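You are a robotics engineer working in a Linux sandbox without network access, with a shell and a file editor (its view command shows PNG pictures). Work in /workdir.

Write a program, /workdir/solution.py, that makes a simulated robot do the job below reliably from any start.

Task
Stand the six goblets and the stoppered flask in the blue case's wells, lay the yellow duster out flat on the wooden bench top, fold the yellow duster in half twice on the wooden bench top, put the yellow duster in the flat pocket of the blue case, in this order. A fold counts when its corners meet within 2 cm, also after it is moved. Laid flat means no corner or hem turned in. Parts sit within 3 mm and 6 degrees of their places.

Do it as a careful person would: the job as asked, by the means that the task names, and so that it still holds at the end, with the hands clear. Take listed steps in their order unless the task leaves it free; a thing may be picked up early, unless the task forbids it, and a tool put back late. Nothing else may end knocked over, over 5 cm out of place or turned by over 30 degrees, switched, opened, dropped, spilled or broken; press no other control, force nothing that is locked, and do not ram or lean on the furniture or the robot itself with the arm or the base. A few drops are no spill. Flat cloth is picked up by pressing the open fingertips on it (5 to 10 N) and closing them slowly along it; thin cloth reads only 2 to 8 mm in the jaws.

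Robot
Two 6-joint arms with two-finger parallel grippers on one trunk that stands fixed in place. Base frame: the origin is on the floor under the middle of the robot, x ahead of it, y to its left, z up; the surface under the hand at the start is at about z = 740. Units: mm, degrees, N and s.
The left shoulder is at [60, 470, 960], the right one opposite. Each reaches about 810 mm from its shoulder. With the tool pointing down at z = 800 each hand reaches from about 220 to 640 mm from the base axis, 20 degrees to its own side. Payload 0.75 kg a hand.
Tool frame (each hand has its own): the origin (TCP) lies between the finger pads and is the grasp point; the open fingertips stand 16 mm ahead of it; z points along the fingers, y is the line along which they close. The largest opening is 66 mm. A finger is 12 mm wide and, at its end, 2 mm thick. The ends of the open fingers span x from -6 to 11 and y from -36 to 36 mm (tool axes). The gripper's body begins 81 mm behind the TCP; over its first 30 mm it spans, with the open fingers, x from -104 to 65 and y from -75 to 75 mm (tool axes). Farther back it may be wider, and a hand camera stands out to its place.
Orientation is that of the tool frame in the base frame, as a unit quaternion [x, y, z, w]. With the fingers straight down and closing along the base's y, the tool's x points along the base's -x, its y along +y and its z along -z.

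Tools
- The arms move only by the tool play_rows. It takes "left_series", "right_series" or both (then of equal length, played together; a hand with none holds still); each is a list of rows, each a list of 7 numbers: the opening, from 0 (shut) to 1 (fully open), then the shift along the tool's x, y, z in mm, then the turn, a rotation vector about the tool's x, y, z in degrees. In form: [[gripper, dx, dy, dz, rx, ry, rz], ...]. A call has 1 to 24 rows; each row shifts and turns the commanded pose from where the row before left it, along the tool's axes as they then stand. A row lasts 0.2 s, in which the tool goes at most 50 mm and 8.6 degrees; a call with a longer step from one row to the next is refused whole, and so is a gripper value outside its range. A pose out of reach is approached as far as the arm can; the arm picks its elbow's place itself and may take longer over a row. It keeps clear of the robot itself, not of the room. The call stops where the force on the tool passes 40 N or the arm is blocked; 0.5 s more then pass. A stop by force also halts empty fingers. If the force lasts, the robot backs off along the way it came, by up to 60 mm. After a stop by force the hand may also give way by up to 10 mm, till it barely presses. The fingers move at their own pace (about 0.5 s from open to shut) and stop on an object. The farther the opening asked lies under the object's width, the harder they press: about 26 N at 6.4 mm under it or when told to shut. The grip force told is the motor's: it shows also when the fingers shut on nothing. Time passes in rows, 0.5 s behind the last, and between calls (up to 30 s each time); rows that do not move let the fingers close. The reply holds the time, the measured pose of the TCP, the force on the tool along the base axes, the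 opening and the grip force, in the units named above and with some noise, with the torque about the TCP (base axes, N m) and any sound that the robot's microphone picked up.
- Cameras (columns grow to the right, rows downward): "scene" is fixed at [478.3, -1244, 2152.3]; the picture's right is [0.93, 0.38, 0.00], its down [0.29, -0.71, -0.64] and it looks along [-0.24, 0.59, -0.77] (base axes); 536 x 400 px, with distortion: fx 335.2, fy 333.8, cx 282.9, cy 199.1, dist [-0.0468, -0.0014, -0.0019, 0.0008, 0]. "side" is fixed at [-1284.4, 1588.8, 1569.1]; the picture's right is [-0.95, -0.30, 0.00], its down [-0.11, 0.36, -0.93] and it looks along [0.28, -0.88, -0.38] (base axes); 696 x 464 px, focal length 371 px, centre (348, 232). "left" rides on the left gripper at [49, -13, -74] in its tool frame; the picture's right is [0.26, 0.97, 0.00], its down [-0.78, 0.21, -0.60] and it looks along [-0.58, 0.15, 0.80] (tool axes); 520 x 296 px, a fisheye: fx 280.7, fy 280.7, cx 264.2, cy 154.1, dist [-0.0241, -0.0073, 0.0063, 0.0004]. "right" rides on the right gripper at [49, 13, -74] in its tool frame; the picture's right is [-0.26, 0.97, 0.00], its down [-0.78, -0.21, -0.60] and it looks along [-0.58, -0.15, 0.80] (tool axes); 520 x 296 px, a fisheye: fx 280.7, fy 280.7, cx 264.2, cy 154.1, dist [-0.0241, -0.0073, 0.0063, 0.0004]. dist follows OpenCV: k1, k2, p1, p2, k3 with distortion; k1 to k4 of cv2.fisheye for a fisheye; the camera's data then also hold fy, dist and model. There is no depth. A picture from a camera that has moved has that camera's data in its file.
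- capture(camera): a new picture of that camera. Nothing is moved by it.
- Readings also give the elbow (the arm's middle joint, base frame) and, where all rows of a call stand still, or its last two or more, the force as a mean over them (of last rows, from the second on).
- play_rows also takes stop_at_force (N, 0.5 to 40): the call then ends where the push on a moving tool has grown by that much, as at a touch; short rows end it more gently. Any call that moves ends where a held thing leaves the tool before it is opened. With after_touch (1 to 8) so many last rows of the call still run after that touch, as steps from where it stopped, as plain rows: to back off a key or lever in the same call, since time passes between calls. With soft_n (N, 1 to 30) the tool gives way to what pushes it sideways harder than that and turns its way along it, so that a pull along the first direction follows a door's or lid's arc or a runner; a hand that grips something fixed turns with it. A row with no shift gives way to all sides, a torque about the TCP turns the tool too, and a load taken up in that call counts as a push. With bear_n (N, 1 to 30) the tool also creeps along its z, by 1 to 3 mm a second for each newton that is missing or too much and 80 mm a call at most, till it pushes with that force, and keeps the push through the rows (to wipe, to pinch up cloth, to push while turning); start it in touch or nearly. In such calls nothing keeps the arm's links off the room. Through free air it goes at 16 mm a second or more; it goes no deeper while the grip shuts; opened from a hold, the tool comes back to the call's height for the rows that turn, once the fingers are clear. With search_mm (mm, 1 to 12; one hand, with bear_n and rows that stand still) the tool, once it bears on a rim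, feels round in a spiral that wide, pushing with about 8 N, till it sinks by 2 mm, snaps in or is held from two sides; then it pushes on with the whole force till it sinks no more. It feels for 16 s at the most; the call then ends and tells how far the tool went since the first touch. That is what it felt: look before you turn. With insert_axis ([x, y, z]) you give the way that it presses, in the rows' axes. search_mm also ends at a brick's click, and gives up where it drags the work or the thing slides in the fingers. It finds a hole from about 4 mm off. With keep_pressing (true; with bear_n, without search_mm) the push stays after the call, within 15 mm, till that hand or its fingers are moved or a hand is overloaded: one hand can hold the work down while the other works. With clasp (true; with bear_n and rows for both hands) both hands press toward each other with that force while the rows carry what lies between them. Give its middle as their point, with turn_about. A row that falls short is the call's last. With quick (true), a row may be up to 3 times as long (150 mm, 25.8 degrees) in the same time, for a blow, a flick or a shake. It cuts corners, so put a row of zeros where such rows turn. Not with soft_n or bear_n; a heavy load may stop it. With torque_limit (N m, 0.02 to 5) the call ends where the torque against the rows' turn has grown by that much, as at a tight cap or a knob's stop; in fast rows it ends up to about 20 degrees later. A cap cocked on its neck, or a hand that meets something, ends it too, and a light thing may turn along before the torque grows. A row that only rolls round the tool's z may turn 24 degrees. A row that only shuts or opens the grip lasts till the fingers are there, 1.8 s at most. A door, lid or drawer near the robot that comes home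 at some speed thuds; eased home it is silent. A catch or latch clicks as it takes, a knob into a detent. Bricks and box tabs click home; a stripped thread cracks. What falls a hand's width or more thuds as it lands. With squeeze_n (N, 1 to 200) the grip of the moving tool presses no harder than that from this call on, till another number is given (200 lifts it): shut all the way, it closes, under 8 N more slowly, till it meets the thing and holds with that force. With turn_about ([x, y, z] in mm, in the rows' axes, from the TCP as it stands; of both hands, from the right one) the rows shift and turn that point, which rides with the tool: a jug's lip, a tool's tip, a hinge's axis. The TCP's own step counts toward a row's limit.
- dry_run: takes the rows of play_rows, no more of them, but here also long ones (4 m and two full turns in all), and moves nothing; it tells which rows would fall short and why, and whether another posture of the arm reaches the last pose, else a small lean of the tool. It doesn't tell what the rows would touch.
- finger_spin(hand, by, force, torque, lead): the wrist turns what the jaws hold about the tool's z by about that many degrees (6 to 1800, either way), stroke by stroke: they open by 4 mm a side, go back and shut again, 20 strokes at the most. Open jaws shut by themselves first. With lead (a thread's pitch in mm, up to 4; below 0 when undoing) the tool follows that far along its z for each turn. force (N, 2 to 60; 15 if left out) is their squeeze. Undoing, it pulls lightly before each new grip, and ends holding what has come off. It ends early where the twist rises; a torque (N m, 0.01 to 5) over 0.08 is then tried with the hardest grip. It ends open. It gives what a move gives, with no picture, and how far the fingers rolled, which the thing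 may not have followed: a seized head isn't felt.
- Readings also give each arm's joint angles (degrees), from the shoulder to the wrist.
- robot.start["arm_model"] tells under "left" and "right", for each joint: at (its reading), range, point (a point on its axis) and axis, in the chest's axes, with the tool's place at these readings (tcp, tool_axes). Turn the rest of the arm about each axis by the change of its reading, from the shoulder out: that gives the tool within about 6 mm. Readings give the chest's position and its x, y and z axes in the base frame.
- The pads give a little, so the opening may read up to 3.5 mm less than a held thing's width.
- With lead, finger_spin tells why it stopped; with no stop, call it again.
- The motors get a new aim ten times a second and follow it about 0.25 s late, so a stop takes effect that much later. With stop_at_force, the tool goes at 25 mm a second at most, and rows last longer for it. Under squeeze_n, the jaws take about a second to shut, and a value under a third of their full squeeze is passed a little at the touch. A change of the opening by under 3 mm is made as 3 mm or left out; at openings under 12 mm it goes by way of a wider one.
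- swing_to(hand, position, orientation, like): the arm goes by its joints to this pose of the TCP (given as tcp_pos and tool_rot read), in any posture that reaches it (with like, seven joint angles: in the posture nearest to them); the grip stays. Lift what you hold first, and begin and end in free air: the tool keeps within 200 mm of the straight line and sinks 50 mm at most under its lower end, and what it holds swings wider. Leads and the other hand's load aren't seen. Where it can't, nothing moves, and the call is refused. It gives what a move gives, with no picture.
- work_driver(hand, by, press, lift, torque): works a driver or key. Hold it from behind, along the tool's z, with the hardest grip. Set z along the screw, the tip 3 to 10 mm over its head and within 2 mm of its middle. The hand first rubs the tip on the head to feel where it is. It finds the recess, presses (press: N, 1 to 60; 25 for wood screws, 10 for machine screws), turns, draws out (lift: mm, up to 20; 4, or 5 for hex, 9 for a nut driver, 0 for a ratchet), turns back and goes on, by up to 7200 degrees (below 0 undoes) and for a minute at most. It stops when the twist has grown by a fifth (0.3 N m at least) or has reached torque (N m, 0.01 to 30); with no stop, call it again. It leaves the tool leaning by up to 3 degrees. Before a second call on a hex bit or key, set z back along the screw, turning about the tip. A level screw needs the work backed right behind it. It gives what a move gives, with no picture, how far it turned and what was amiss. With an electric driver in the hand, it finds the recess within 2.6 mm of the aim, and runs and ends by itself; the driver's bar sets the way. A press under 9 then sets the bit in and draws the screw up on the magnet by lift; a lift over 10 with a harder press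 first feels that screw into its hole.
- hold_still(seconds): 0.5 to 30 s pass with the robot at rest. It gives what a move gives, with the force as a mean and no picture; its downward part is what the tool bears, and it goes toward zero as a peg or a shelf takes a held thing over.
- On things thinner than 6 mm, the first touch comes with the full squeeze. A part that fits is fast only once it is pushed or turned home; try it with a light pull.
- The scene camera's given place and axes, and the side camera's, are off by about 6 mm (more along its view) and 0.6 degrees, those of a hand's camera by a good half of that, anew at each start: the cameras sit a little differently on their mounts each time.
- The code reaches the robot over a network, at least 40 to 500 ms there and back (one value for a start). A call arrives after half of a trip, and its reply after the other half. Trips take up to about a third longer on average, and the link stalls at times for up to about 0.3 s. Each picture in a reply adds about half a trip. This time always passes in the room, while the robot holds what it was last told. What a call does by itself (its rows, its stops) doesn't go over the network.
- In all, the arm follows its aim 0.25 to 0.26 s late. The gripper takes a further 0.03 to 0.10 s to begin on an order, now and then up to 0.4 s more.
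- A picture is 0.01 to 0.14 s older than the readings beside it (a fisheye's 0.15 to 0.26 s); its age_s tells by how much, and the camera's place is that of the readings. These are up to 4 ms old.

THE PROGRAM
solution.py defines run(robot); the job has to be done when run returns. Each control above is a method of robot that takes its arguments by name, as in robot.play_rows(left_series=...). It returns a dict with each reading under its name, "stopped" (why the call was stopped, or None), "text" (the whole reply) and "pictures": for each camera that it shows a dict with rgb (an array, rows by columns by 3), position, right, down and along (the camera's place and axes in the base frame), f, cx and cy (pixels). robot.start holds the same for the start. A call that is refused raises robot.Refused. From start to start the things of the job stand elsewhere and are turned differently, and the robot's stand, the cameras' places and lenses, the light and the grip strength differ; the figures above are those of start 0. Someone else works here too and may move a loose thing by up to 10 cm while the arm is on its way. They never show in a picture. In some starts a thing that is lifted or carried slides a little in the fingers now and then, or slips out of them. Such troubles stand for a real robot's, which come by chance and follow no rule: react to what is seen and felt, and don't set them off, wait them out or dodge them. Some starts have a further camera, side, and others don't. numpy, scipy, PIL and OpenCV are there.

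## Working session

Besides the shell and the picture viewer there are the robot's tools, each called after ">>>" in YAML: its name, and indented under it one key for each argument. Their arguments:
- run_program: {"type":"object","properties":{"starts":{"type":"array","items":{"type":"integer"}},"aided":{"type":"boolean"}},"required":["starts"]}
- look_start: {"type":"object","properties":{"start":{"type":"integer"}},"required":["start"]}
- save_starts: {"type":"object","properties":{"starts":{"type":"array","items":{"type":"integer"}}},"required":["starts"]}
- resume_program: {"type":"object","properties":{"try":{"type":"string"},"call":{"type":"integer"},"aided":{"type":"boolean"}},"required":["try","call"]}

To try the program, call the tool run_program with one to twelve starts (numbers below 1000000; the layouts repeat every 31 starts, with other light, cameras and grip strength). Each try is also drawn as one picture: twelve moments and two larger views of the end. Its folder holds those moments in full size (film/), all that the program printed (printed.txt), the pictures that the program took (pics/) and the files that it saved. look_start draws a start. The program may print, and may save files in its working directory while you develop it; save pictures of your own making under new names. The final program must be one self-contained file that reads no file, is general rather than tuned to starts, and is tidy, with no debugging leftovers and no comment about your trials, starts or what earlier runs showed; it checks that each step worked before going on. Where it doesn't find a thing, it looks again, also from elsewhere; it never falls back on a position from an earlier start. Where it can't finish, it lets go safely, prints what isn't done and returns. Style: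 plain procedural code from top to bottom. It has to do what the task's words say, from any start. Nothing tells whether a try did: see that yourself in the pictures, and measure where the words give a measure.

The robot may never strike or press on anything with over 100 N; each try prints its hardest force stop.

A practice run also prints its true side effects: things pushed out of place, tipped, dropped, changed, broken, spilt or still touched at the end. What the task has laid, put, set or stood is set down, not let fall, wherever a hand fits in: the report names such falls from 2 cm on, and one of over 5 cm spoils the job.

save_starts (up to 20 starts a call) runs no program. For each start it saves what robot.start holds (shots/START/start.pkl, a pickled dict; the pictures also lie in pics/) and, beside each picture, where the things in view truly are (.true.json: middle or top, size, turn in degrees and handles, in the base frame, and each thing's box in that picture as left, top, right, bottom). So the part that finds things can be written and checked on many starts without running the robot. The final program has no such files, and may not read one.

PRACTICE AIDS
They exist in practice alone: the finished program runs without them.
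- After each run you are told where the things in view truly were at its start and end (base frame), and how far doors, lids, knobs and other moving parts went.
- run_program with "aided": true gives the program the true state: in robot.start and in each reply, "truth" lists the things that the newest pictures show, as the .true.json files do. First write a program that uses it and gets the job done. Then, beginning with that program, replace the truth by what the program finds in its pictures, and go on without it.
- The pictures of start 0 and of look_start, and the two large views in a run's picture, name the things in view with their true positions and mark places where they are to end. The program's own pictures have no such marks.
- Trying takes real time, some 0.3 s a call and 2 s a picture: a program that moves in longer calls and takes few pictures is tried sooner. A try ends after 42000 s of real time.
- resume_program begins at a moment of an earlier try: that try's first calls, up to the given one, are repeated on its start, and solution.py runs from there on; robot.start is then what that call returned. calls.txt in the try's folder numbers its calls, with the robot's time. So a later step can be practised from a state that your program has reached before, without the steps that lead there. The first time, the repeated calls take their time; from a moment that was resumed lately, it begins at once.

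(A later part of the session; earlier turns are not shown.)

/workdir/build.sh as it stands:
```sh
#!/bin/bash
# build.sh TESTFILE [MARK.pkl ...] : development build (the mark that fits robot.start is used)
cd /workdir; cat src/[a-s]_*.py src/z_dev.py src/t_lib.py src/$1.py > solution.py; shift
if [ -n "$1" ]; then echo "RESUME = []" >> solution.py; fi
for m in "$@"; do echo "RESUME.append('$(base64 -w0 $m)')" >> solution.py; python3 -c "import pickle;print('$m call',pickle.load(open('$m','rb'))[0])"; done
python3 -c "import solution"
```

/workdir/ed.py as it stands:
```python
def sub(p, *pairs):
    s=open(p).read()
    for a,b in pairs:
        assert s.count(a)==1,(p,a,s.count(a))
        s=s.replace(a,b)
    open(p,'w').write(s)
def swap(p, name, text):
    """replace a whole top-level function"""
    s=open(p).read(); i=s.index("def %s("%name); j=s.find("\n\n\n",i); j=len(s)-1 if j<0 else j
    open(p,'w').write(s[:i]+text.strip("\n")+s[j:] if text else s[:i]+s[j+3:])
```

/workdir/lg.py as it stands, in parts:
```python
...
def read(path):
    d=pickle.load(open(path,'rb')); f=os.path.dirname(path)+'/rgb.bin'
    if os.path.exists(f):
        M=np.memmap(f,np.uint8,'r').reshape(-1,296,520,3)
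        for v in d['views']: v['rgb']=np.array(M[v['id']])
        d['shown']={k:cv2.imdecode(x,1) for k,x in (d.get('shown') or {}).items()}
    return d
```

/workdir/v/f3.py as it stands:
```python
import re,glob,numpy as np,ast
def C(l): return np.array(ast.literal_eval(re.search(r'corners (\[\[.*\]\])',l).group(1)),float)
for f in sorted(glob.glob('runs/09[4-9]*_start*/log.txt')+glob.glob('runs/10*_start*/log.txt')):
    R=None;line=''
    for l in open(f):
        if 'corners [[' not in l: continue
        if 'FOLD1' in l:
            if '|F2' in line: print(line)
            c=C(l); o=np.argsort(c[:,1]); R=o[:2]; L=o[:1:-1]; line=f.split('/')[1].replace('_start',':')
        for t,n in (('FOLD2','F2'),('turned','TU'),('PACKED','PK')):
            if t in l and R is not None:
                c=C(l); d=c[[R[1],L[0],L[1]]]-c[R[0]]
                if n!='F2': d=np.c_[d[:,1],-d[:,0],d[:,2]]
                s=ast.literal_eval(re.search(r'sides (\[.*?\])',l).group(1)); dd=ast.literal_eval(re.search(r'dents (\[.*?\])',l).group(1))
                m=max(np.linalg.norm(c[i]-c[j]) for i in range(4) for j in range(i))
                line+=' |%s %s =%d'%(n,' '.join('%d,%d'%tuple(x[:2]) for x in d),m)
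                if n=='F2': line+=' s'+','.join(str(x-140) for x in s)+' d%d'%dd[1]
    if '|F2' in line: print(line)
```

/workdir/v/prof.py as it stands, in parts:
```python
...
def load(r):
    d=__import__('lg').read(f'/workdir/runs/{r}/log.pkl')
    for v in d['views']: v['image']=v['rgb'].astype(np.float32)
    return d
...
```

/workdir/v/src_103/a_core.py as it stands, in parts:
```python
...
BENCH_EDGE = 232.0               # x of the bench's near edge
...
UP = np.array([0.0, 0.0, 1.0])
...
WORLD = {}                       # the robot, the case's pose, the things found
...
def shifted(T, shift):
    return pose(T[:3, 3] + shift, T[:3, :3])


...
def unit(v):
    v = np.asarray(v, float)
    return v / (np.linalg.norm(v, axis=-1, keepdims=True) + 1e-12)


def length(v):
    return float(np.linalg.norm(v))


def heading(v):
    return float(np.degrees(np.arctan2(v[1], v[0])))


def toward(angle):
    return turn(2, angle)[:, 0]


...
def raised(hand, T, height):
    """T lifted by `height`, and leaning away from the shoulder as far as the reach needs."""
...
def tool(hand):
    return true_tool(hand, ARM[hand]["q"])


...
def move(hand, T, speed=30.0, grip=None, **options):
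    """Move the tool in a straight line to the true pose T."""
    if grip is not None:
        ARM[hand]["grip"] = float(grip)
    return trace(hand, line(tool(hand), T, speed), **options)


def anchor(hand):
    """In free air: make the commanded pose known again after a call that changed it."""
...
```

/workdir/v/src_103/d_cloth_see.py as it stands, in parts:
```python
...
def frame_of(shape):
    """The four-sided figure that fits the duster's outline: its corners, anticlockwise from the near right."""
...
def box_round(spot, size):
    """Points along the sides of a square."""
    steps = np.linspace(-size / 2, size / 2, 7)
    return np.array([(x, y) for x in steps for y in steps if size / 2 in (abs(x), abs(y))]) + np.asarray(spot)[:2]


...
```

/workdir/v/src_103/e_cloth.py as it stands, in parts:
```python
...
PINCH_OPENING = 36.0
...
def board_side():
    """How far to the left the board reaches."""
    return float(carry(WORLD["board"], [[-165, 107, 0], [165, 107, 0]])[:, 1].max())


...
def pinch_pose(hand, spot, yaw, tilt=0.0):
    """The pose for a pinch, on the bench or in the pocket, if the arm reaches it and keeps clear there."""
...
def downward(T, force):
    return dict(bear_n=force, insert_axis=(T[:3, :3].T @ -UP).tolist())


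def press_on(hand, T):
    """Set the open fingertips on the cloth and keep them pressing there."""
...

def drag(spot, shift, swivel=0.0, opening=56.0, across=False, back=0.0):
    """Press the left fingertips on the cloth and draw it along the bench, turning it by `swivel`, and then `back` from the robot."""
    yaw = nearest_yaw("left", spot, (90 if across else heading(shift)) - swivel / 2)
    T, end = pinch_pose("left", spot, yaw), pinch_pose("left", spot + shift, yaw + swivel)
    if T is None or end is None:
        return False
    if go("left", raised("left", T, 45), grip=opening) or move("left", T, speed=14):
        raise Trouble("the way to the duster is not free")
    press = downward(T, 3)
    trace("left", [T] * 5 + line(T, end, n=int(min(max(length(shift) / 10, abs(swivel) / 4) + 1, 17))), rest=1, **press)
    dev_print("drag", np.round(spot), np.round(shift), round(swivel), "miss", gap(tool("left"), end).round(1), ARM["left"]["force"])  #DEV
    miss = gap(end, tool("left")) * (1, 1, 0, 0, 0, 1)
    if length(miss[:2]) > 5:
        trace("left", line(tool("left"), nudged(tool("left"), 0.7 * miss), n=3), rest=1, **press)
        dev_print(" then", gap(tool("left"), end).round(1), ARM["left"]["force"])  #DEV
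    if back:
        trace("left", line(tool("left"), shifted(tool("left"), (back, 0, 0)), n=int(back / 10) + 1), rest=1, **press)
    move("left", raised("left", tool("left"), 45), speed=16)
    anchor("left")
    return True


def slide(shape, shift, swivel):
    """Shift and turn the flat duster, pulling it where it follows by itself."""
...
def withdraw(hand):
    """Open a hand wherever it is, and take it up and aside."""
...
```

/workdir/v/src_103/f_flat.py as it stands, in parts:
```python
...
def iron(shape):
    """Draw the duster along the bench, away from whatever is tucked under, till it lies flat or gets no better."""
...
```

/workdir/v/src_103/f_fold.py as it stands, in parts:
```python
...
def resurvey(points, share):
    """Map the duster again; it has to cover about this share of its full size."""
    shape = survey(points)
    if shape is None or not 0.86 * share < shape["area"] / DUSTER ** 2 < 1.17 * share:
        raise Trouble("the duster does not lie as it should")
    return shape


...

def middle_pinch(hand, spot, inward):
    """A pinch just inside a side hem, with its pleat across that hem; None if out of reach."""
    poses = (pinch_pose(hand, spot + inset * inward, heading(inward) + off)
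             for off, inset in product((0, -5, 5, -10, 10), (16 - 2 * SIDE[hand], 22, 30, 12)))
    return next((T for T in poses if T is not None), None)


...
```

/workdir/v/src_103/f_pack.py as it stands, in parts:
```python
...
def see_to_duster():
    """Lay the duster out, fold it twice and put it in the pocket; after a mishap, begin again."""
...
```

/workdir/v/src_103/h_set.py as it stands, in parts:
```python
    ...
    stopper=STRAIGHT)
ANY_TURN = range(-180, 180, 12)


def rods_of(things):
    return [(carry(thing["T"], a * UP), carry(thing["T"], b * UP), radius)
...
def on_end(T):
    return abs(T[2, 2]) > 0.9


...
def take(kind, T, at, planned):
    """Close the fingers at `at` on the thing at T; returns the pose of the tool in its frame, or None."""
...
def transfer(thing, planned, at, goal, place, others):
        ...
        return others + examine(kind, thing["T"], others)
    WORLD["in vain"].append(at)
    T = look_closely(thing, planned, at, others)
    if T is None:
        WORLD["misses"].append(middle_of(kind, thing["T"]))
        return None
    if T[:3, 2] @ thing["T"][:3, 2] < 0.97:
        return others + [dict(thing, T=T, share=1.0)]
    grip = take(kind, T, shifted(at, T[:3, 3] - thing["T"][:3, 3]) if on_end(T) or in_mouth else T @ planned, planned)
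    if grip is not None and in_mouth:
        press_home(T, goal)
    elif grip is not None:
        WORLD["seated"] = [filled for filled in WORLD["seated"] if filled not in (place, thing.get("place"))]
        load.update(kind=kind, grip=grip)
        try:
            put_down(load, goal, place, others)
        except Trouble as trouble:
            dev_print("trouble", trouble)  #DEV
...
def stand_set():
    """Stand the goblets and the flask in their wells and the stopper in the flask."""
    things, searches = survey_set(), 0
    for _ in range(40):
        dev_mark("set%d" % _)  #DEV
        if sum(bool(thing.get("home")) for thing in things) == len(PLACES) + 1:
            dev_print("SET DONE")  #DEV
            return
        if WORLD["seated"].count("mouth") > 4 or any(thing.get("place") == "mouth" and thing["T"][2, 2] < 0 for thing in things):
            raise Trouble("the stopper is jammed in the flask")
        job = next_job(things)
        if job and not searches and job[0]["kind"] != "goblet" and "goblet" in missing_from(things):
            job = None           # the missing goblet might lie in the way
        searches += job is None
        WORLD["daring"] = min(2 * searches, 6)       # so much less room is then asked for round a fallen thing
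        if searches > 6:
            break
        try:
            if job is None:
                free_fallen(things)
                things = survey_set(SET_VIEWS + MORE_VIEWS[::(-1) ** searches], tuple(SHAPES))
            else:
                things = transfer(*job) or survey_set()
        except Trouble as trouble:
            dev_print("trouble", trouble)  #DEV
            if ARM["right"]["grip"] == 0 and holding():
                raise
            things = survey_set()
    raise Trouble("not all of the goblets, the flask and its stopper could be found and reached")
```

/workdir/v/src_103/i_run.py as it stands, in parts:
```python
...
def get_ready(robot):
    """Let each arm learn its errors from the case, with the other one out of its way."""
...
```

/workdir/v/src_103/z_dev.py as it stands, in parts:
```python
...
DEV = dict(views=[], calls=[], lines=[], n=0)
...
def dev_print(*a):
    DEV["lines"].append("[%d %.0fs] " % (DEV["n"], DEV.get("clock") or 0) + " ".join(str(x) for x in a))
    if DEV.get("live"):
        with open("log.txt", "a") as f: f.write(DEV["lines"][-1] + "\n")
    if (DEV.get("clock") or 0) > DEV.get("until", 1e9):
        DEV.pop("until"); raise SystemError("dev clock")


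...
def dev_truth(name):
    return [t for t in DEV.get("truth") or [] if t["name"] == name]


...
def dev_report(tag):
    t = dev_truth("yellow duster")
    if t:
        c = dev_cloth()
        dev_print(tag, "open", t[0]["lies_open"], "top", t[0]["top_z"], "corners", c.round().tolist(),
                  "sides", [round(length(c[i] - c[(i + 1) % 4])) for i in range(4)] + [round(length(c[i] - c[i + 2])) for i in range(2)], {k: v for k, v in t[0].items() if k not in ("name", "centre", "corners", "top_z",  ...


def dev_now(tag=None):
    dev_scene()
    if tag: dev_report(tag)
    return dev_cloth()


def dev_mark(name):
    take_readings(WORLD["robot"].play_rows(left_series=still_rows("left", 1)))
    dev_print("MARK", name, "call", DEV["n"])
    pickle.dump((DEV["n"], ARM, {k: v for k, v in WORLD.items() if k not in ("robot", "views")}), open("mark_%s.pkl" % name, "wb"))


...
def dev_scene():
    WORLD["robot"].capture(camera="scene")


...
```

```bash
cd /workdir && grep -n '"misses"' src/a_core.py src/b_see.py src/c_room.py | cut -c1-200; python3 - <<'E'
from ed import sub
sub('src/h_set.py',
('''ANY_TURN = range(-180, 180, 12)
''','''ANY_TURN = range(-180, 180, 12)
# Each time that a lying thing escapes the fingers, they next take it so much lower and nearer to its foot.
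REGRIPS = [(0, 0), (3, 1), (5.5, 3), (3, 5), (4, -1)]
'''),
('''    grip = take(kind, T, shifted(at, T[:3, 3] - thing["T"][:3, 3]) if on_end(T) or in_mouth else T @ planned, planned)
''','''    if on_end(T) or in_mouth:
        grip = take(kind, T, shifted(at, T[:3, 3] - thing["T"][:3, 3]), planned)
    else:
        lower, nearer = REGRIPS[WORLD["escapes"].count(kind) % len(REGRIPS)]
        grip = take(kind, T, shifted(T @ planned, -lower * UP - nearer * T[:3, 2]), planned)
        WORLD["escapes"] += [kind] * (grip is None)
'''),
('''    for _ in range(40):
        dev_mark("set%d" % _)''','''    for _ in range(90):
        dev_mark("set%d" % _)'''))
sub('src/e_cloth.py',
('def drag(spot, shift, swivel=0.0, opening=56.0, across=False, back=0.0):','def drag(spot, shift, swivel=0.0, opening=56.0, across=False, back=0.0, force=3):'),
('    press = downward(T, 3)\n','    press = downward(T, force)\n'))
sub('src/f_fold.py',
('''def middle_pinch(hand, spot, inward):''','''def diagonals_of(frame):
    """The frame's diagonals, from the right to the left."""
    return [way * np.sign(way[1]) for way in frame[2:] - frame[:2]]


def pull_square(shape, way):
    """Wrinkles shorten the flat duster's diagonal along `way`. Pin one end of that, and stroke its other end outward."""
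    goal = np.array([400, board_side() + 195])
    for _ in range(6):
        middle = frame_of(shape).mean(0)
        pin = middle - 128 * unit(way)
        T = pinch_pose("right", pin, 80)
        if T is not None and pin[0] > BENCH_EDGE + 25 and 30 < heading(way) < 75:
            press_on("right", T)
            drag(middle + 122 * unit(way), 40 * unit(way), opening=PINCH_OPENING, force=6)
            move("right", raised("right", tool("right"), 45), speed=16)
            anchor("right")
            withdraw("right")
            return resurvey(box_round(middle, 330), 0.95)
        swivel = np.clip(50 - heading(way), -60, 60)
        slide(shape, goal - middle, swivel)
        shape = resurvey(box_round(goal, 330), 0.95)
        way = max(diagonals_of(frame_of(shape)), key=lambda other: abs(other @ toward(heading(way) + 0.7 * swivel)[:2]))
        dev_report("SLID %.0f" % heading(way))  #DEV
    return shape


def middle_pinch(hand, spot, inward):'''))
E
cat > src/t_pull.py <<'E'


def main(robot):
    DEV["until"] = 900
    global first_fold, carry_to_pocket
    real = first_fold

    def seen(tag, shape):
        c = dev_now(tag)
        if c is None:
            return min(diagonals_of(frame_of(shape)), key=length)
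        true = [(c[i] - c[i + 2])[:2] for i in range(2)]
        ways = [max(diagonals_of(frame_of(shape)), key=lambda w: abs(w @ t)) for t in true]
        dev_print("DIAG true", [round(length(t)) for t in true], "frame", [round(length(w)) for w in ways],
                  "extent", [round(np.ptp(shape["outline"] @ unit(w))) for w in ways], "heading", round(heading(ways[1])))
        return ways[1]

    def fold(shape, slack):
        shape = pull_square(shape, seen("BEFORE", shape))
        seen("PULLED", shape)
        return real(iron(shape), slack)

    def stop(*args):
        raise SystemError("dev end")

    first_fold, carry_to_pocket = fold, stop
    get_ready(robot)
    dev_scene()
    if any(t["centre"][2] < 755 for t in dev_truth("flask stopper")):
        return stand_set()
    see_to_duster()
E
grep -n "def dev_begin" -A12 src/z_dev.py | cut -c1-160; grep -n "def dev_scene" -A5 src/z_dev.py | cut -c1-160; grep -n "def dev_truth" -A5 src/z_dev.py | cut -c1-160
```

```text
src/a_core.py:274:    WORLD.update({"robot": robot, "misses": [], "seated": [], "in vain": [], "daring": 0})
112:def dev_scene():
113-    WORLD["robot"].capture(camera="scene")
114-
115-
116-def dev_save():
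117-    for v in DEV["views"]:
55:def dev_truth(name):
56-    return [t for t in DEV.get("truth") or [] if t["name"] == name]
57-
58-
59-def dev_map():
60-    """truth frame -> program frame"""
```

```bash
cd /workdir && sed -i 's/WORLD.update({"robot": robot, "misses": \[\], "seated": \[\], "in vain": \[\], "daring": 0})/WORLD.update({"robot": robot, "misses": [], "escapes": [], "seated": [], "in vain": [], "daring": 0})/' src/a_core.py && cat src/t_lib.py; sed -n 1,54p src/z_dev.py | cut -c1-170; ./build.sh t_pull; python3 -m pyflakes solution.py | head; python3 - <<'E'
import json,glob
for s in range(31):
    t=json.load(open(sorted(glob.glob(f'shots/{s}/pics/*scene.true.json'))[0]))
    t=t if isinstance(t,list) else t.get('things',t)
    st=[x for x in t if x['name']=='flask stopper']; b=[x for x in t if 'board' in x['name']]
    print(s, st and round(st[0].get('centre',st[0].get('middle'))[2]), round(b[0].get('centre',b[0].get('middle'))[1]), end=' | ')
E
```

```text
def dev_begin(robot):
    if not dev_resume(robot):
        wake_up(robot)
        park("left"); calibrate("right"); park("right"); calibrate("left")
        anchor("left"); dev_mark("cal")


# ---------------------------------------------------------------- development harness
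import pickle, time, traceback, sys, resource
DEV = dict(views=[], calls=[], lines=[], n=0)
RESUME = None
np.set_printoptions(linewidth=200, suppress=True, precision=1)


class Spy:
    def __init__(self, robot):
        self._r, self.start, self.Refused = robot, robot.start, robot.Refused
        DEV["truth"] = robot.start.get("truth"); DEV["clock"] = robot.start.get("clock")

    def __getattr__(self, name):
        def call(**k):
            r = getattr(self._r, name)(**k)
            DEV["n"] += 1
            if "left_torque" in r: self._last = {a: np.array(b) for a, b in r.items() if "torque" in a}
            DEV["truth"] = r.get("truth")
            for t in dev_truth("blue presentation case"): WORLD.setdefault("true_case", np.r_[t["centre"][:2], 0])
            DEV["clock"] = r.get("clock", DEV.get("clock"))
            DEV["calls"].append((DEV["n"], name, {a: b for a, b in k.items() if "series" not in a}, r["text"], r.get("truth")))
            return r
        return call


def dev_print(*a):
    DEV["lines"].append("[%d %.0fs] " % (DEV["n"], DEV.get("clock") or 0) + " ".join(str(x) for x in a))
    if DEV.get("live"):
        with open("log.txt", "a") as f: f.write(DEV["lines"][-1] + "\n")
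    if (DEV.get("clock") or 0) > DEV.get("until", 1e9):
        DEV.pop("until"); raise SystemError("dev clock")


class DevView(dict):
    def __missing__(self, key):
        if key == "rgb": return np.fromfile("rgb.bin", np.uint8, 296 * 520 * 3, offset=self["id"] * 296 * 520 * 3).reshape(296, 520, 3)
        if key == "image": return self["rgb"].astype(np.float32)
        raise KeyError(key)


def dev_view(view):
    view = DevView(view)
    with open("rgb.bin", "ab" if DEV["views"] else "wb") as f: f.write(np.ascontiguousarray(view["rgb"], np.uint8).tobytes())
    for v in DEV["views"][:-3]:
        if "rgb" in v and sys.getrefcount(v) <= 4:
            for k in [k for k, x in v.items() if isinstance(x, np.ndarray) and x.size > 20000]: del v[k]
    view["id"] = len(DEV["views"]); view["call"] = DEV["n"]; view["truth"] = DEV.get("truth")
    view["tools"] = {h: tool(h) for h in ARM}; view["mount"] = mount(view["hand"]); view["case"] = WORLD.get("case")
    DEV["views"].append(view)
    return view
0 771 -210 | 1 773 -160 | 2 751 -110 | 3 771 -110 | 4 751 -160 | 5 771 -110 | 6 771 -160 | 7 771 -160 | 8 771 -160 | 9 771 -110 | 10 771 -160 | 11 771 -110 | 12 771 -160 | 13 771 -210 | 14 751 -160 | 15 771 -160 | 16 771 -160 | 17 771 -160 | 18 771 -160 | 19 [] -210 | 20 771 -160 | 21 771 -110 | 22 771 -210 | 23 771 -110 | 24 771 -110 | 25 771 -160 | 26 771 -160 | 27 773 -160 | 28 771 -160 | 29 771 -210 | 30 771 -160 | 
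python3.13: No module named pyflakes
```

```bash
cd /workdir && python3 - <<'E'
from ed import sub
sub('src/t_pull.py',('''    get_ready(robot)
    dev_scene()
    if any(t["centre"][2] < 755 for t in dev_truth("flask stopper")):
''','''    lying = any(t["centre"][2] < 755 for t in dev_truth("flask stopper"))
    get_ready(robot)
    if lying:
'''),('= 900','= 850'))
E
./build.sh t_pull; python3 -c "import ast;ast.parse(open('solution.py').read());print('ok')"
```

```text
ok
```

>>> run_program:
  starts: [211,202,204,208,3,130,218,222,209,223,219,126]
  aided: true

```text
start 211: the program ran to its end; ended at 590 s after 260 calls; force stops 0; side effects: none; picture: runs/104_start211/film.png
truly, at the start (base frame, mm): small goblet middle [320.0, -225.0, 782.0], turned -90.0 degrees; small goblet middle [320.0, -310.0, 782.0], turned -90.0 degrees; small goblet middle [430.0, -221.0, 782.0], turned -3.0 degrees; small goblet middle [380.0, -281.0, 782.0], turned -38.0 degrees; small goblet middle [483.0, -236.0, 782.0], turned 95.0 degrees; small goblet middle [529.0, -311.0, 782.0], turned 175.0 degrees; engraved flask middle [555.0, -225.0, 805.0], turned -90.0 degrees; flask stopper middle [379.0, -346.0, 771.0], turned 131.0 degrees; yellow duster middle [594.0, 249.0, 756.0], its own corners [[493.0, 237.0, 741.0], [541.0, 292.0, 756.0], [694.0, 274.0, 741.0], [602.0, 157.0, 741.0]], 27% lying open; wooden bench top top [630.0, 60.0, 740.0], turned 90.0 degrees; flat pocket of the blue case top [384.0, -67.0, 756.0], turned 90.0 degrees; goblet set board middle [445.0, -160.0, 753.0], turned -90.0 degrees; blue presentation case middle [445.0, -67.0, 767.0], turned -90.0 degrees; goblet set leaflet middle [769.0, -152.0, 873.0], turned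 -86.0 degrees
truly, at the end (base frame, mm): small goblet middle [320.0, -225.0, 782.0], turned -90.0 degrees; small goblet middle [320.0, -310.0, 782.0], turned -90.0 degrees; small goblet middle [430.0, -221.0, 782.0], turned -3.0 degrees; small goblet middle [380.0, -281.0, 782.0], turned -38.0 degrees; small goblet middle [483.0, -236.0, 782.0], turned 95.0 degrees; small goblet middle [529.0, -311.0, 782.0], turned 175.0 degrees; engraved flask middle [555.0, -225.0, 805.0], turned -90.0 degrees; flask stopper middle [379.0, -346.0, 771.0], turned 131.0 degrees; yellow duster middle [361.0, 475.0, 743.0], its own corners [[418.0, 413.0, 745.0], [417.0, 405.0, 741.0], [424.0, 404.0, 742.0], [423.0, 409.0, 745.0]], 27% lying open; wooden bench top top [630.0, 60.0, 740.0], turned 90.0 degrees; flat pocket of the blue case top [384.0, -67.0, 756.0], turned 90.0 degrees; goblet set board middle [445.0, -160.0, 753.0], turned -90.0 degrees
   50 s: The duster covers 25 % of its size and is taken up.
  292 s: The duster lies flat.
n.py", line 3473, in stop
    raise SystemError("dev end")
SystemError: dev end

start 202: the program ran to its end; ended at 877 s after 404 calls; force stops 0; side effects: duster is still touched; picture: runs/104_start202/film.png
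truly, at the start (base frame, mm): small goblet middle [444.0, -322.0, 782.0], turned 34.0 degrees; small goblet middle [391.0, -229.0, 782.0], turned -171.0 degrees; small goblet middle [375.0, -328.0, 782.0], turned 80.0 degrees; small goblet middle [320.0, -256.0, 782.0], turned -79.0 degrees; small goblet middle [518.0, -271.0, 782.0], turned 134.0 degrees; small goblet middle [511.0, -342.0, 782.0], turned -73.0 degrees; engraved flask middle [589.0, -266.0, 805.0], turned 70.0 degrees; flask stopper middle [574.0, -347.0, 771.0], turned -56.0 degrees; yellow duster middle [492.0, 280.0, 758.0], its own corners [[404.0, 207.0, 741.0], [416.0, 283.0, 751.0], [588.0, 340.0, 741.0], [541.0, 210.0, 741.0]], 26% lying open; wooden bench top top [630.0, 60.0, 740.0], turned 90.0 degrees; flat pocket of the blue case top [385.0, -67.0, 756.0], turned 90.0 degrees; blue presentation case middle [445.0, -67.0, 767.0], turned -90.0 degrees; goblet set board middle [445.0, -160.0, 753.0], turned -90.0 degrees
truly, at the end (base frame, mm): small goblet middle [444.0, -322.0, 782.0], turned 34.0 degrees; small goblet middle [391.0, -229.0, 782.0], turned -171.0 degrees; small goblet middle [375.0, -328.0, 782.0], turned 80.0 degrees; small goblet middle [320.0, -256.0, 782.0], turned -79.0 degrees; small goblet middle [518.0, -271.0, 782.0], turned 134.0 degrees; small goblet middle [511.0, -342.0, 782.0], turned -73.0 degrees; engraved flask middle [589.0, -266.0, 805.0], turned 70.0 degrees; flask stopper middle [574.0, -347.0, 771.0], turned -56.0 degrees; yellow duster middle [388.0, 62.0, 1293.0], its own corners [[368.0, 76.0, 1119.0], [409.0, 117.0, 1251.0], [356.0, 104.0, 1427.0], [368.0, 75.0, 1218.0]], 9% lying open; wooden bench top top [630.0, 60.0, 740.0],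 turned 90.0 degrees; flat pocket of the blue case top [385.0, -67.0, 756.0], turned 90.0 degrees; blue presentation case middle [445.0, -67.0, 767.0], turned -90.0 degrees
   50 s: The duster covers 26 % of its size and is taken up.
  275 s: The duster covers 28 % of its size and is taken up.
k")
                      ^^^^^^^^^^^^^^^^^^^^^^^^^^^^^^
SystemError: dev clock

start 204: the program ran to its end; ended at 850 s after 375 calls; force stops 0; side effects: none; picture: runs/104_start204/film.png
truly, at the start (base frame, mm): small goblet middle [298.0, -248.0, 782.0], turned 56.0 degrees; small goblet middle [307.0, -323.0, 782.0], turned -78.0 degrees; small goblet middle [387.0, -240.0, 782.0], turned -15.0 degrees; small goblet middle [444.0, -321.0, 782.0], turned 135.0 degrees; small goblet middle [489.0, -226.0, 782.0], turned -157.0 degrees; small goblet middle [505.0, -344.0, 782.0], turned 81.0 degrees; engraved flask middle [555.0, -225.0, 805.0], turned -90.0 degrees; flask stopper middle [393.0, -291.0, 771.0], turned 175.0 degrees; yellow duster middle [559.0, 330.0, 756.0], its own corners [[503.0, 268.0, 741.0], [489.0, 330.0, 764.0], [647.0, 434.0, 744.0], [627.0, 276.0, 741.0]], 27% lying open; wooden bench top top [630.0, 60.0, 740.0], turned 90.0 degrees; flat pocket of the blue case top [385.0, -67.0, 756.0], turned 90.0 degrees; goblet set board middle [445.0, -160.0, 753.0], turned -90.0 degrees; blue presentation case middle [445.0, -67.0, 767.0], turned -90.0 degrees; goblet set leaflet middle [768.0, -171.0, 873.0], turned -95.0 degrees
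truly, at the end (base frame, mm): small goblet middle [298.0, -248.0, 782.0], turned 56.0 degrees; small goblet middle [307.0, -323.0, 782.0], turned -78.0 degrees; small goblet middle [387.0, -240.0, 782.0], turned -15.0 degrees; small goblet middle [444.0, -321.0, 782.0], turned 135.0 degrees; small goblet middle [489.0, -226.0, 782.0], turned -157.0 degrees; small goblet middle [505.0, -344.0, 782.0], turned 81.0 degrees; engraved flask middle [555.0, -225.0, 805.0], turned -90.0 degrees; flask stopper middle [393.0, -291.0, 771.0], turned 175.0 degrees; yellow duster middle [370.0, 472.0, 743.0], its own corners [[428.0, 413.0, 745.0], [434.0, 411.0, 744.0], [436.0, 404.0, 743.0], [421.0, 417.0, 740.0]], 27% lying open; wooden bench top top [630.0, 60.0, 740.0], turned 90.0 degrees; flat pocket of the blue case top [385.0, -67.0, 756.0], turned 90.0 degrees; goblet set board middle [445.0, -160.0, 753.0], turned -90.0 degrees
   48 s: The duster covers 27 % of its size and is taken up.
  524 s: The duster lies flat.
n.py", line 3473, in stop
    raise SystemError("dev end")
SystemError: dev end

start 208: the program ran to its end; ended at 673 s after 306 calls; force stops 0; side effects: none; picture: runs/104_start208/film.png
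truly, at the start (base frame, mm): small goblet middle [320.0, -275.0, 782.0], turned -90.0 degrees; small goblet middle [355.0, -349.0, 782.0], turned -94.0 degrees; small goblet middle [428.0, -297.0, 782.0], turned 174.0 degrees; small goblet middle [543.0, -328.0, 782.0], turned -130.0 degrees; small goblet middle [584.0, -267.0, 782.0], turned -166.0 degrees; small goblet middle [465.0, -380.0, 782.0], turned -97.0 degrees; engraved flask middle [525.0, -264.0, 805.0], turned -180.0 degrees; flask stopper middle [524.0, -396.0, 771.0], turned -174.0 degrees; yellow duster middle [566.0, 229.0, 757.0], its own corners [[506.0, 160.0, 741.0], [489.0, 231.0, 760.0], [641.0, 290.0, 741.0], [592.0, 130.0, 747.0]], 31% lying open; wooden bench top top [630.0, 10.0, 740.0], turned 90.0 degrees; flat pocket of the blue case top [385.0, -117.0, 756.0], turned 90.0 degrees; goblet set board middle [445.0, -210.0, 753.0], turned -90.0 degrees; blue presentation case middle [445.0, -117.0, 767.0], turned -90.0 degrees
truly, at the end (base frame, mm): small goblet middle [320.0, -275.0, 782.0], turned -90.0 degrees; small goblet middle [355.0, -349.0, 782.0], turned -94.0 degrees; small goblet middle [428.0, -297.0, 782.0], turned 174.0 degrees; small goblet middle [543.0, -328.0, 782.0], turned -130.0 degrees; small goblet middle [584.0, -267.0, 782.0], turned -166.0 degrees; small goblet middle [465.0, -380.0, 782.0], turned -97.0 degrees; engraved flask middle [525.0, -264.0, 805.0], turned -180.0 degrees; flask stopper middle [524.0, -396.0, 771.0], turned -174.0 degrees; yellow duster middle [361.0, 422.0, 743.0], its own corners [[420.0, 358.0, 745.0], [422.0, 353.0, 741.0], [425.0, 351.0, 742.0], [422.0, 357.0, 744.0]], 27% lying open; wooden bench top top [630.0, 10.0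, 740.0], turned 90.0 degrees; flat pocket of the blue case top [385.0, -117.0, 756.0], turned 90.0 degrees; goblet set board middle [445.0, -210.0, 753.0], turned -90.0 degrees; blue presentation case middle [445.0, -117.0, 767.0], turned -90.0 degrees
   53 s: The duster covers 30 % of its size and is taken up.
  298 s: The duster lies flat.
n.py", line 3473, in stop
    raise SystemError("dev end")
SystemError: dev end

start 3: the program ran to its end; ended at 857 s after 355 calls; force stops 0; side effects: none; picture: runs/104_start3/film.png
truly, at the start (base frame, mm): small goblet middle [522.0, -309.0, 782.0], turned 81.0 degrees; small goblet middle [310.0, -241.0, 782.0], turned -147.0 degrees; small goblet middle [375.0, -161.0, 782.0], turned -26.0 degrees; small goblet middle [423.0, -244.0, 782.0], turned -159.0 degrees; small goblet middle [484.0, -172.0, 782.0], turned -30.0 degrees; small goblet middle [450.0, -302.0, 782.0], turned -76.0 degrees; engraved flask middle [555.0, -175.0, 805.0], turned -90.0 degrees; flask stopper middle [511.0, -257.0, 771.0], turned 36.0 degrees; yellow duster middle [518.0, 335.0, 757.0], its own corners [[425.0, 293.0, 741.0], [437.0, 372.0, 741.0], [604.0, 340.0, 741.0], [515.0, 242.0, 741.0]], 29% lying open; wooden bench top top [630.0, 110.0, 740.0], turned 90.0 degrees; flat pocket of the blue case top [384.0, -17.0, 756.0], turned 90.0 degrees; goblet set board middle [445.0, -110.0, 753.0], turned -90.0 degrees; blue presentation case middle [445.0, -17.0, 767.0], turned -90.0 degrees
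truly, at the end (base frame, mm): small goblet middle [522.0, -309.0, 782.0], turned 81.0 degrees; small goblet middle [310.0, -241.0, 782.0], turned -147.0 degrees; small goblet middle [375.0, -161.0, 782.0], turned -26.0 degrees; small goblet middle [423.0, -244.0, 782.0], turned -159.0 degrees; small goblet middle [484.0, -172.0, 782.0], turned -30.0 degrees; small goblet middle [450.0, -302.0, 782.0], turned -76.0 degrees; engraved flask middle [555.0, -175.0, 805.0], turned -90.0 degrees; yellow duster middle [487.0, 418.0, 742.0], its own corners [[483.0, 610.0, 742.0], [325.0, 413.0, 754.0], [489.0, 225.0, 741.0], [678.0, 422.0, 741.0]], 98% lying open; wooden bench top top [630.0, 110.0, 740.0], turned 90.0 degrees; flat pocket of the blue case top [384.0, -17.0, 756.0], turned 90.0 degrees; goblet set board middle [445.0, -110.0, 753.0], turned -90.0 degrees
truly, parts that move: brown carton left bottom flap turns from 90 (shut) to 0 (open) degrees: 0 at the start, 0 to 0 on the way, 0 at the end; brown carton front bottom flap turns from 90 (shut) to 0 (open) degrees: 0 at the start, 0 to 0 on the way, 0 at the end
   56 s: The duster covers 29 % of its size and is taken up.
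  265 s: The duster covers 29 % of its size and is taken up.
k")
                      ^^^^^^^^^^^^^^^^^^^^^^^^^^^^^^
SystemError: dev clock

start 130: the program ran to its end; ended at 855 s after 384 calls; force stops 0; side effects: none; picture: runs/104_start130/film.png
truly, at the start (base frame, mm): small goblet middle [305.0, -215.0, 782.0], turned 35.0 degrees; small goblet middle [434.0, -258.0, 782.0], turned 167.0 degrees; small goblet middle [382.0, -232.0, 782.0], turned -2.0 degrees; small goblet middle [370.0, -295.0, 782.0], turned 82.0 degrees; small goblet middle [491.0, -251.0, 782.0], turned -58.0 degrees; small goblet middle [464.0, -328.0, 782.0], turned 11.0 degrees; engraved flask middle [555.0, -225.0, 805.0], turned -90.0 degrees; flask stopper middle [519.0, -349.0, 771.0], turned 167.0 degrees; yellow duster middle [562.0, 275.0, 756.0], its own corners [[466.0, 251.0, 741.0], [500.0, 303.0, 767.0], [662.0, 293.0, 741.0], [559.0, 191.0, 741.0]], 26% lying open; wooden bench top top [630.0, 60.0, 740.0], turned 90.0 degrees; flat pocket of the blue case top [384.0, -67.0, 756.0], turned 90.0 degrees; goblet set board middle [445.0, -160.0, 753.0], turned -90.0 degrees; blue presentation case middle [445.0, -67.0, 767.0], turned -90.0 degrees
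truly, at the end (base frame, mm): small goblet middle [305.0, -215.0, 782.0], turned 35.0 degrees; small goblet middle [434.0, -258.0, 782.0], turned 167.0 degrees; small goblet middle [382.0, -232.0, 782.0], turned -2.0 degrees; small goblet middle [370.0, -295.0, 782.0], turned 82.0 degrees; small goblet middle [491.0, -251.0, 782.0], turned -58.0 degrees; small goblet middle [464.0, -328.0, 782.0], turned 11.0 degrees; engraved flask middle [555.0, -225.0, 805.0], turned -90.0 degrees; yellow duster middle [366.0, 470.0, 743.0], its own corners [[427.0, 401.0, 742.0], [428.0, 402.0, 742.0], [424.0, 406.0, 744.0], [425.0, 401.0, 741.0]], 27% lying open; wooden bench top top [630.0, 60.0, 740.0], turned 90.0 degrees; flat pocket of the blue case top [384.0, -67.0, 756.0], turned 90.0 degrees; goblet set board middle [445.0, -160.0, 753.0], turned -90.0 degrees
   47 s: The duster covers 24 % of its size and is taken up.
  269 s: The duster lies flat.
  506 s: The duster is begun again: its halves came out unequal.
  521 s: The duster lies flat.
k")
                      ^^^^^^^^^^^^^^^^^^^^^^^^^^^^^^
SystemError: dev clock

start 218: the program ran to its end; ended at 603 s after 308 calls; force stops 0; side effects: none; picture: runs/104_start218/film.png
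truly, at the start (base frame, mm): small goblet middle [306.0, -279.0, 782.0], turned 85.0 degrees; small goblet middle [332.0, -335.0, 782.0], turned 36.0 degrees; small goblet middle [401.0, -325.0, 782.0], turned -32.0 degrees; small goblet middle [515.0, -308.0, 782.0], turned -166.0 degrees; small goblet middle [401.0, -255.0, 782.0], turned -5.0 degrees; small goblet middle [467.0, -230.0, 782.0], turned 77.0 degrees; engraved flask middle [555.0, -225.0, 805.0], turned -90.0 degrees; flask stopper middle [560.0, -310.0, 773.0], turned -90.0 degrees; yellow duster middle [497.0, 329.0, 756.0], its own corners [[417.0, 279.0, 741.0], [420.0, 354.0, 750.0], [600.0, 387.0, 741.0], [507.0, 237.0, 747.0]], 28% lying open; wooden bench top top [630.0, 60.0, 740.0], turned 90.0 degrees; flat pocket of the blue case top [384.0, -67.0, 756.0], turned 90.0 degrees; goblet set board middle [445.0, -160.0, 753.0], turned -90.0 degrees; blue presentation case middle [445.0, -67.0, 767.0], turned -90.0 degrees; goblet set leaflet middle [799.0, -155.0, 873.0], turned -87.0 degrees
truly, at the end (base frame, mm): small goblet middle [306.0, -279.0, 782.0], turned 85.0 degrees; small goblet middle [332.0, -335.0, 782.0], turned 36.0 degrees; small goblet middle [401.0, -325.0, 782.0], turned -32.0 degrees; small goblet middle [515.0, -308.0, 782.0], turned -166.0 degrees; small goblet middle [401.0, -255.0, 782.0], turned -5.0 degrees; small goblet middle [467.0, -230.0, 782.0], turned 77.0 degrees; engraved flask middle [555.0, -225.0, 805.0], turned -90.0 degrees; yellow duster middle [351.0, 476.0, 744.0], its own corners [[406.0, 411.0, 744.0], [411.0, 408.0, 741.0], [415.0, 406.0, 742.0], [412.0, 408.0, 744.0]], 26% lying open; wooden bench top top [630.0, 60.0, 740.0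], turned 90.0 degrees; flat pocket of the blue case top [384.0, -67.0, 756.0], turned 90.0 degrees; goblet set board middle [445.0, -160.0, 753.0], turned -90.0 degrees
   40 s: The duster covers 28 % of its size and is taken up.
  236 s: The duster lies flat.
n.py", line 3473, in stop
    raise SystemError("dev end")
SystemError: dev end

start 222: the program ran to its end; ended at 860 s after 374 calls; force stops 0; side effects: duster is still touched; picture: runs/104_start222/film.png
truly, at the start (base frame, mm): small goblet middle [320.0, -175.0, 782.0], turned -90.0 degrees; small goblet middle [544.0, -304.0, 782.0], turned 91.0 degrees; small goblet middle [402.0, -183.0, 782.0], turned 148.0 degrees; small goblet middle [356.0, -273.0, 782.0], turned -117.0 degrees; small goblet middle [473.0, -201.0, 782.0], turned 78.0 degrees; small goblet middle [460.0, -260.0, 782.0], turned -90.0 degrees; engraved flask middle [555.0, -175.0, 805.0], turned -90.0 degrees; flask stopper middle [523.0, -251.0, 771.0], turned -90.0 degrees; yellow duster middle [471.0, 350.0, 756.0], its own corners [[368.0, 333.0, 741.0], [399.0, 370.0, 766.0], [571.0, 409.0, 741.0], [481.0, 261.0, 741.0]], 28% lying open; wooden bench top top [630.0, 110.0, 740.0], turned 90.0 degrees; flat pocket of the blue case top [384.0, -17.0, 756.0], turned 90.0 degrees; goblet set board middle [445.0, -110.0, 753.0], turned -90.0 degrees; blue presentation case middle [445.0, -17.0, 767.0], turned -90.0 degrees
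truly, at the end (base frame, mm): small goblet middle [320.0, -175.0, 782.0], turned -90.0 degrees; small goblet middle [544.0, -304.0, 782.0], turned 91.0 degrees; small goblet middle [402.0, -183.0, 782.0], turned 148.0 degrees; small goblet middle [356.0, -273.0, 782.0], turned -117.0 degrees; small goblet middle [473.0, -201.0, 782.0], turned 78.0 degrees; small goblet middle [460.0, -260.0, 782.0], turned -90.0 degrees; engraved flask middle [555.0, -175.0, 805.0], turned -90.0 degrees; flask stopper middle [523.0, -251.0, 771.0], turned -90.0 degrees; yellow duster middle [392.0, 253.0, 743.0], its own corners [[575.0, 239.0, 741.0], [420.0, 90.0, 741.0], [203.0, 235.0, 731.0], [383.0, 436.0, 741.0]], 87% lying open; wooden bench top top [630.0, 110.0, 740.0], turned 90.0 degrees; flat pocket of the blue case top [384.0, -17.0, 756.0], turned 90.0 degrees; blue presentation case middle [445.0, -17.0, 767.0], turned -90.0 degrees; goblet set board middle [445.0, -110.0, 753.0], turned -90.0 degrees; label feeder middle [636.0, 480.0, 519.0], turned -90.0 degrees; order board middle [705.0, 480.0, 476.0], turned -90.0 degrees; goblet set leaflet middle [754.0, -104.0, 873.0], turned -89.0 degrees
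   52 s: The duster covers 27 % of its size and is taken up.
  804 s: The duster lies flat.
k")
                      ^^^^^^^^^^^^^^^^^^^^^^^^^^^^^^
SystemError: dev clock

start 209: the program ran to its end; ended at 637 s after 344 calls; force stops 0; side effects: none; picture: runs/104_start209/film.png
truly, at the start (base frame, mm): small goblet middle [308.0, -163.0, 782.0], turned -138.0 degrees; small goblet middle [304.0, -231.0, 782.0], turned -11.0 degrees; small goblet middle [390.0, -175.0, 782.0], turned -90.0 degrees; small goblet middle [402.0, -263.0, 782.0], turned -86.0 degrees; small goblet middle [514.0, -301.0, 782.0], turned 150.0 degrees; small goblet middle [479.0, -202.0, 782.0], turned 12.0 degrees; engraved flask middle [555.0, -175.0, 805.0], turned -90.0 degrees; flask stopper middle [490.0, -248.0, 771.0], turned -112.0 degrees; yellow duster middle [575.0, 370.0, 756.0], its own corners [[528.0, 309.0, 741.0], [482.0, 365.0, 745.0], [655.0, 431.0, 741.0], [628.0, 291.0, 741.0]], 27% lying open; wooden bench top top [630.0, 110.0, 740.0], turned 90.0 degrees; flat pocket of the blue case top [384.0, -17.0, 756.0], turned 90.0 degrees; blue presentation case middle [445.0, -17.0, 767.0], turned -90.0 degrees; goblet set board middle [445.0, -110.0, 753.0], turned -90.0 degrees
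truly, at the end (base frame, mm): small goblet middle [308.0, -163.0, 782.0], turned -138.0 degrees; small goblet middle [304.0, -231.0, 782.0], turned -11.0 degrees; small goblet middle [390.0, -175.0, 782.0], turned -90.0 degrees; small goblet middle [402.0, -263.0, 782.0], turned -86.0 degrees; small goblet middle [514.0, -301.0, 782.0], turned 150.0 degrees; small goblet middle [479.0, -202.0, 782.0], turned 12.0 degrees; engraved flask middle [555.0, -175.0, 805.0], turned -90.0 degrees; flask stopper middle [490.0, -248.0, 771.0], turned -112.0 degrees; yellow duster middle [364.0, 521.0, 743.0], its own corners [[421.0, 453.0, 744.0], [425.0, 453.0, 742.0], [426.0, 453.0, 741.0], [421.0, 455.0, 741.0]], 26% lying open; wooden bench top top [630.0, 110.0, 740.0], turned 90.0 degrees; flat pocket of the blue case top [384.0, -17.0, 756.0], turned 90.0 degrees; goblet set board middle [445.0, -110.0, 753.0], turned -90.0 degrees
truly, parts that move: brown carton left bottom flap turns from 90 (shut) to 0 (open) degrees: 0 at the start, 0 to 0 on the way, 0 at the end; brown carton front bottom flap turns from 90 (shut) to 0 (open) degrees: 0 at the start, 0 to 0 on the way, 0 at the end
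   48 s: The duster covers 27 % of its size and is taken up.
  374 s: The duster lies flat.
n.py", line 3473, in stop
    raise SystemError("dev end")
SystemError: dev end

start 223: the program ran to its end; ended at 853 s after 388 calls; force stops 0; side effects: duster is still touched; picture: runs/104_start223/film.png
truly, at the start (base frame, mm): small goblet middle [305.0, -215.0, 782.0], turned 35.0 degrees; small goblet middle [434.0, -258.0, 782.0], turned 167.0 degrees; small goblet middle [382.0, -232.0, 782.0], turned -2.0 degrees; small goblet middle [370.0, -295.0, 782.0], turned 82.0 degrees; small goblet middle [491.0, -251.0, 782.0], turned -58.0 degrees; small goblet middle [464.0, -328.0, 782.0], turned 11.0 degrees; engraved flask middle [555.0, -225.0, 805.0], turned -90.0 degrees; flask stopper middle [519.0, -349.0, 771.0], turned 167.0 degrees; yellow duster middle [561.0, 275.0, 756.0], its own corners [[465.0, 251.0, 741.0], [500.0, 303.0, 767.0], [662.0, 293.0, 741.0], [559.0, 191.0, 741.0]], 26% lying open; wooden bench top top [630.0, 60.0, 740.0], turned 90.0 degrees; flat pocket of the blue case top [385.0, -67.0, 756.0], turned 90.0 degrees; goblet set board middle [445.0, -160.0, 753.0], turned -90.0 degrees; blue presentation case middle [445.0, -67.0, 767.0], turned -90.0 degrees
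truly, at the end (base frame, mm): small goblet middle [305.0, -215.0, 782.0], turned 35.0 degrees; small goblet middle [434.0, -258.0, 782.0], turned 167.0 degrees; small goblet middle [382.0, -232.0, 782.0], turned -2.0 degrees; small goblet middle [370.0, -295.0, 782.0], turned 82.0 degrees; small goblet middle [491.0, -251.0, 782.0], turned -58.0 degrees; small goblet middle [464.0, -328.0, 782.0], turned 11.0 degrees; engraved flask middle [555.0, -225.0, 805.0], turned -90.0 degrees; flask stopper middle [519.0, -349.0, 771.0], turned 167.0 degrees; yellow duster middle [470.0, 216.0, 742.0], its own corners [[592.0, 69.0, 741.0], [326.0, 90.0, 742.0], [345.0, 357.0, 741.0], [610.0, 345.0, 742.0]], 95% lying open; wooden bench top top [630.0, 60.0, 740.0], turned 90.0 degrees; flat pocket of the blue case top [385.0, -67.0, 756.0], turned 90.0 degrees; blue presentation case middle [445.0, -67.0, 767.0], turned -90.0 degrees; goblet set board middle [445.0, -160.0, 753.0], turned -90.0 degrees; goblet set leaflet middle [780.0, -170.0, 873.0], turned -90.0 degrees
   50 s: The duster covers 24 % of its size and is taken up.
  295 s: The duster lies flat.
  450 s: The duster is begun again: its halves came out unequal.
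  500 s: The duster lies flat.
  698 s: The duster is begun again: its halves came out unequal.
  712 s: The duster lies flat.
k")
                      ^^^^^^^^^^^^^^^^^^^^^^^^^^^^^^
SystemError: dev clock

start 219: the program ran to its end; ended at 851 s after 447 calls; force stops 0; side effects: ss stopper is still touched; picture: runs/104_start219/film.png
truly, at the start (base frame, mm): small goblet middle [305.0, -217.0, 782.0], turned -112.0 degrees; small goblet middle [479.0, -200.0, 782.0], turned -168.0 degrees; small goblet middle [372.0, -164.0, 782.0], turned -90.0 degrees; small goblet middle [386.0, -233.0, 782.0], turned 71.0 degrees; small goblet middle [505.0, -263.0, 782.0], turned -132.0 degrees; small goblet middle [431.0, -289.0, 782.0], turned -109.0 degrees; engraved flask middle [569.0, -190.0, 805.0], turned -136.0 degrees; flask stopper middle [563.0, -327.0, 751.0], turned -158.0 degrees; yellow duster middle [533.0, 387.0, 755.0], its own corners [[471.0, 319.0, 741.0], [438.0, 377.0, 758.0], [609.0, 474.0, 741.0], [569.0, 309.0, 748.0]], 31% lying open; wooden bench top top [630.0, 110.0, 740.0], turned 90.0 degrees; flat pocket of the blue case top [385.0, -17.0, 756.0], turned 90.0 degrees; goblet set board middle [445.0, -110.0, 753.0], turned -90.0 degrees; blue presentation case middle [445.0, -17.0, 767.0], turned -90.0 degrees
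truly, at the end (base frame, mm): small goblet middle [499.0, -93.0, 798.0], turned -52.0 degrees; small goblet middle [558.0, 49.0, 798.0], turned -48.0 degrees; small goblet middle [501.0, 51.0, 798.0], turned 5.0 degrees; small goblet middle [499.0, -46.0, 798.0], turned 95.0 degrees; small goblet middle [500.0, 2.0, 798.0], turned -72.0 degrees; small goblet middle [557.0, -94.0, 798.0], turned -97.0 degrees; engraved flask middle [558.0, -23.0, 821.0], turned -126.0 degrees; flask stopper middle [562.0, -24.0, 913.0], turned -76.0 degrees; yellow duster middle [533.0, 387.0, 755.0], its own corners [[471.0, 319.0, 741.0], [438.0, 377.0, 758.0], [609.0, 474.0, 741.0], [569.0, 309.0, 748.0]], 31% lying open; wooden bench top top [630.0, 110.0, 740.0], turned 90.0 degrees; flat pocket of the blue case top [379.0, -21.0, 756.0], turned 89.0 degrees; blue presentation case middle [440.0, -21.0, 767.0], turned -91.0 degrees; goblet set board middle [445.0, -110.0, 753.0], turned -90.0 degrees; goblet set leaflet middle [811.0, -41.0, 873.0], turned -90.0 degrees
truly, parts that move: brown carton front bottom flap turns from 90 (shut) to 0 (open) degrees: 0 at the start, 0 to 0 on the way, 0 at the end; brown carton left bottom flap turns from 90 (shut) to 0 (open) degrees: 0 at the start, 0 to 0 on the way, 0 at the end
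k")
                      ^^^^^^^^^^^^^^^^^^^^^^^^^^^^^^
SystemError: dev clock

start 126: the program ran to its end; ended at 430 s after 286 calls; force stops 0; side effects: none; picture: runs/104_start126/film.png
truly, at the start (base frame, mm): small goblet middle [305.0, -217.0, 782.0], turned -112.0 degrees; small goblet middle [479.0, -200.0, 782.0], turned -168.0 degrees; small goblet middle [372.0, -164.0, 782.0], turned -90.0 degrees; small goblet middle [386.0, -233.0, 782.0], turned 71.0 degrees; small goblet middle [505.0, -263.0, 782.0], turned -132.0 degrees; small goblet middle [431.0, -289.0, 782.0], turned -109.0 degrees; engraved flask middle [569.0, -190.0, 805.0], turned -136.0 degrees; flask stopper middle [563.0, -327.0, 751.0], turned -158.0 degrees; yellow duster middle [533.0, 387.0, 755.0], its own corners [[471.0, 319.0, 741.0], [438.0, 377.0, 758.0], [609.0, 474.0, 741.0], [569.0, 309.0, 748.0]], 31% lying open; wooden bench top top [630.0, 110.0, 740.0], turned 90.0 degrees; flat pocket of the blue case top [385.0, -17.0, 756.0], turned 90.0 degrees; goblet set board middle [445.0, -110.0, 753.0], turned -90.0 degrees; blue presentation case middle [445.0, -17.0, 767.0], turned -90.0 degrees
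truly, at the end (base frame, mm): small goblet middle [503.0, -41.0, 798.0], turned -53.0 degrees; small goblet middle [561.0, 55.0, 798.0], turned -59.0 degrees; small goblet middle [504.0, 55.0, 798.0], turned 6.0 degrees; small goblet middle [503.0, -90.0, 798.0], turned 95.0 degrees; small goblet middle [503.0, 6.0, 798.0], turned -60.0 degrees; small goblet middle [561.0, -91.0, 798.0], turned -61.0 degrees; engraved flask middle [561.0, -18.0, 821.0], turned -115.0 degrees; flask stopper middle [560.0, -18.0, 883.0], turned -78.0 degrees; yellow duster middle [533.0, 387.0, 755.0], its own corners [[471.0, 319.0, 741.0], [438.0, 377.0, 758.0], [609.0, 474.0, 741.0], [569.0, 309.0, 748.0]], 31% lying open; wooden bench top top [630.0, 110.0, 740.0], turned 90.0 degrees; flat pocket of the blue case top [383.0, -17.0, 756.0], turned 90.0 degrees; blue presentation case middle [443.0, -18.0, 767.0], turned -90.0 degrees; goblet set board middle [445.0, -110.0, 753.0], turned -90.0 degrees; goblet set leaflet middle [811.0, -41.0, 873.0], turned -90.0 degrees; brown carton back bottom flap middle [611.0, 25.0, 482.0], turned to 0.0 degrees (shut 90.0, open 0.0)
truly, parts that move: brown carton back bottom flap turns from 90 (shut) to 0 (open) degrees: 0 at the start, 0 to 0 on the way, 0 at the end; brown carton back wall turns from 90 (shut) to 0 (open) degrees: 178 at the start, 178 to 178 on the way, 178 at the end; brown carton front bottom flap turns from 90 (shut) to 0 (open) degrees: 0 at the start, 0 to 0 on the way, 0 at the end
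```

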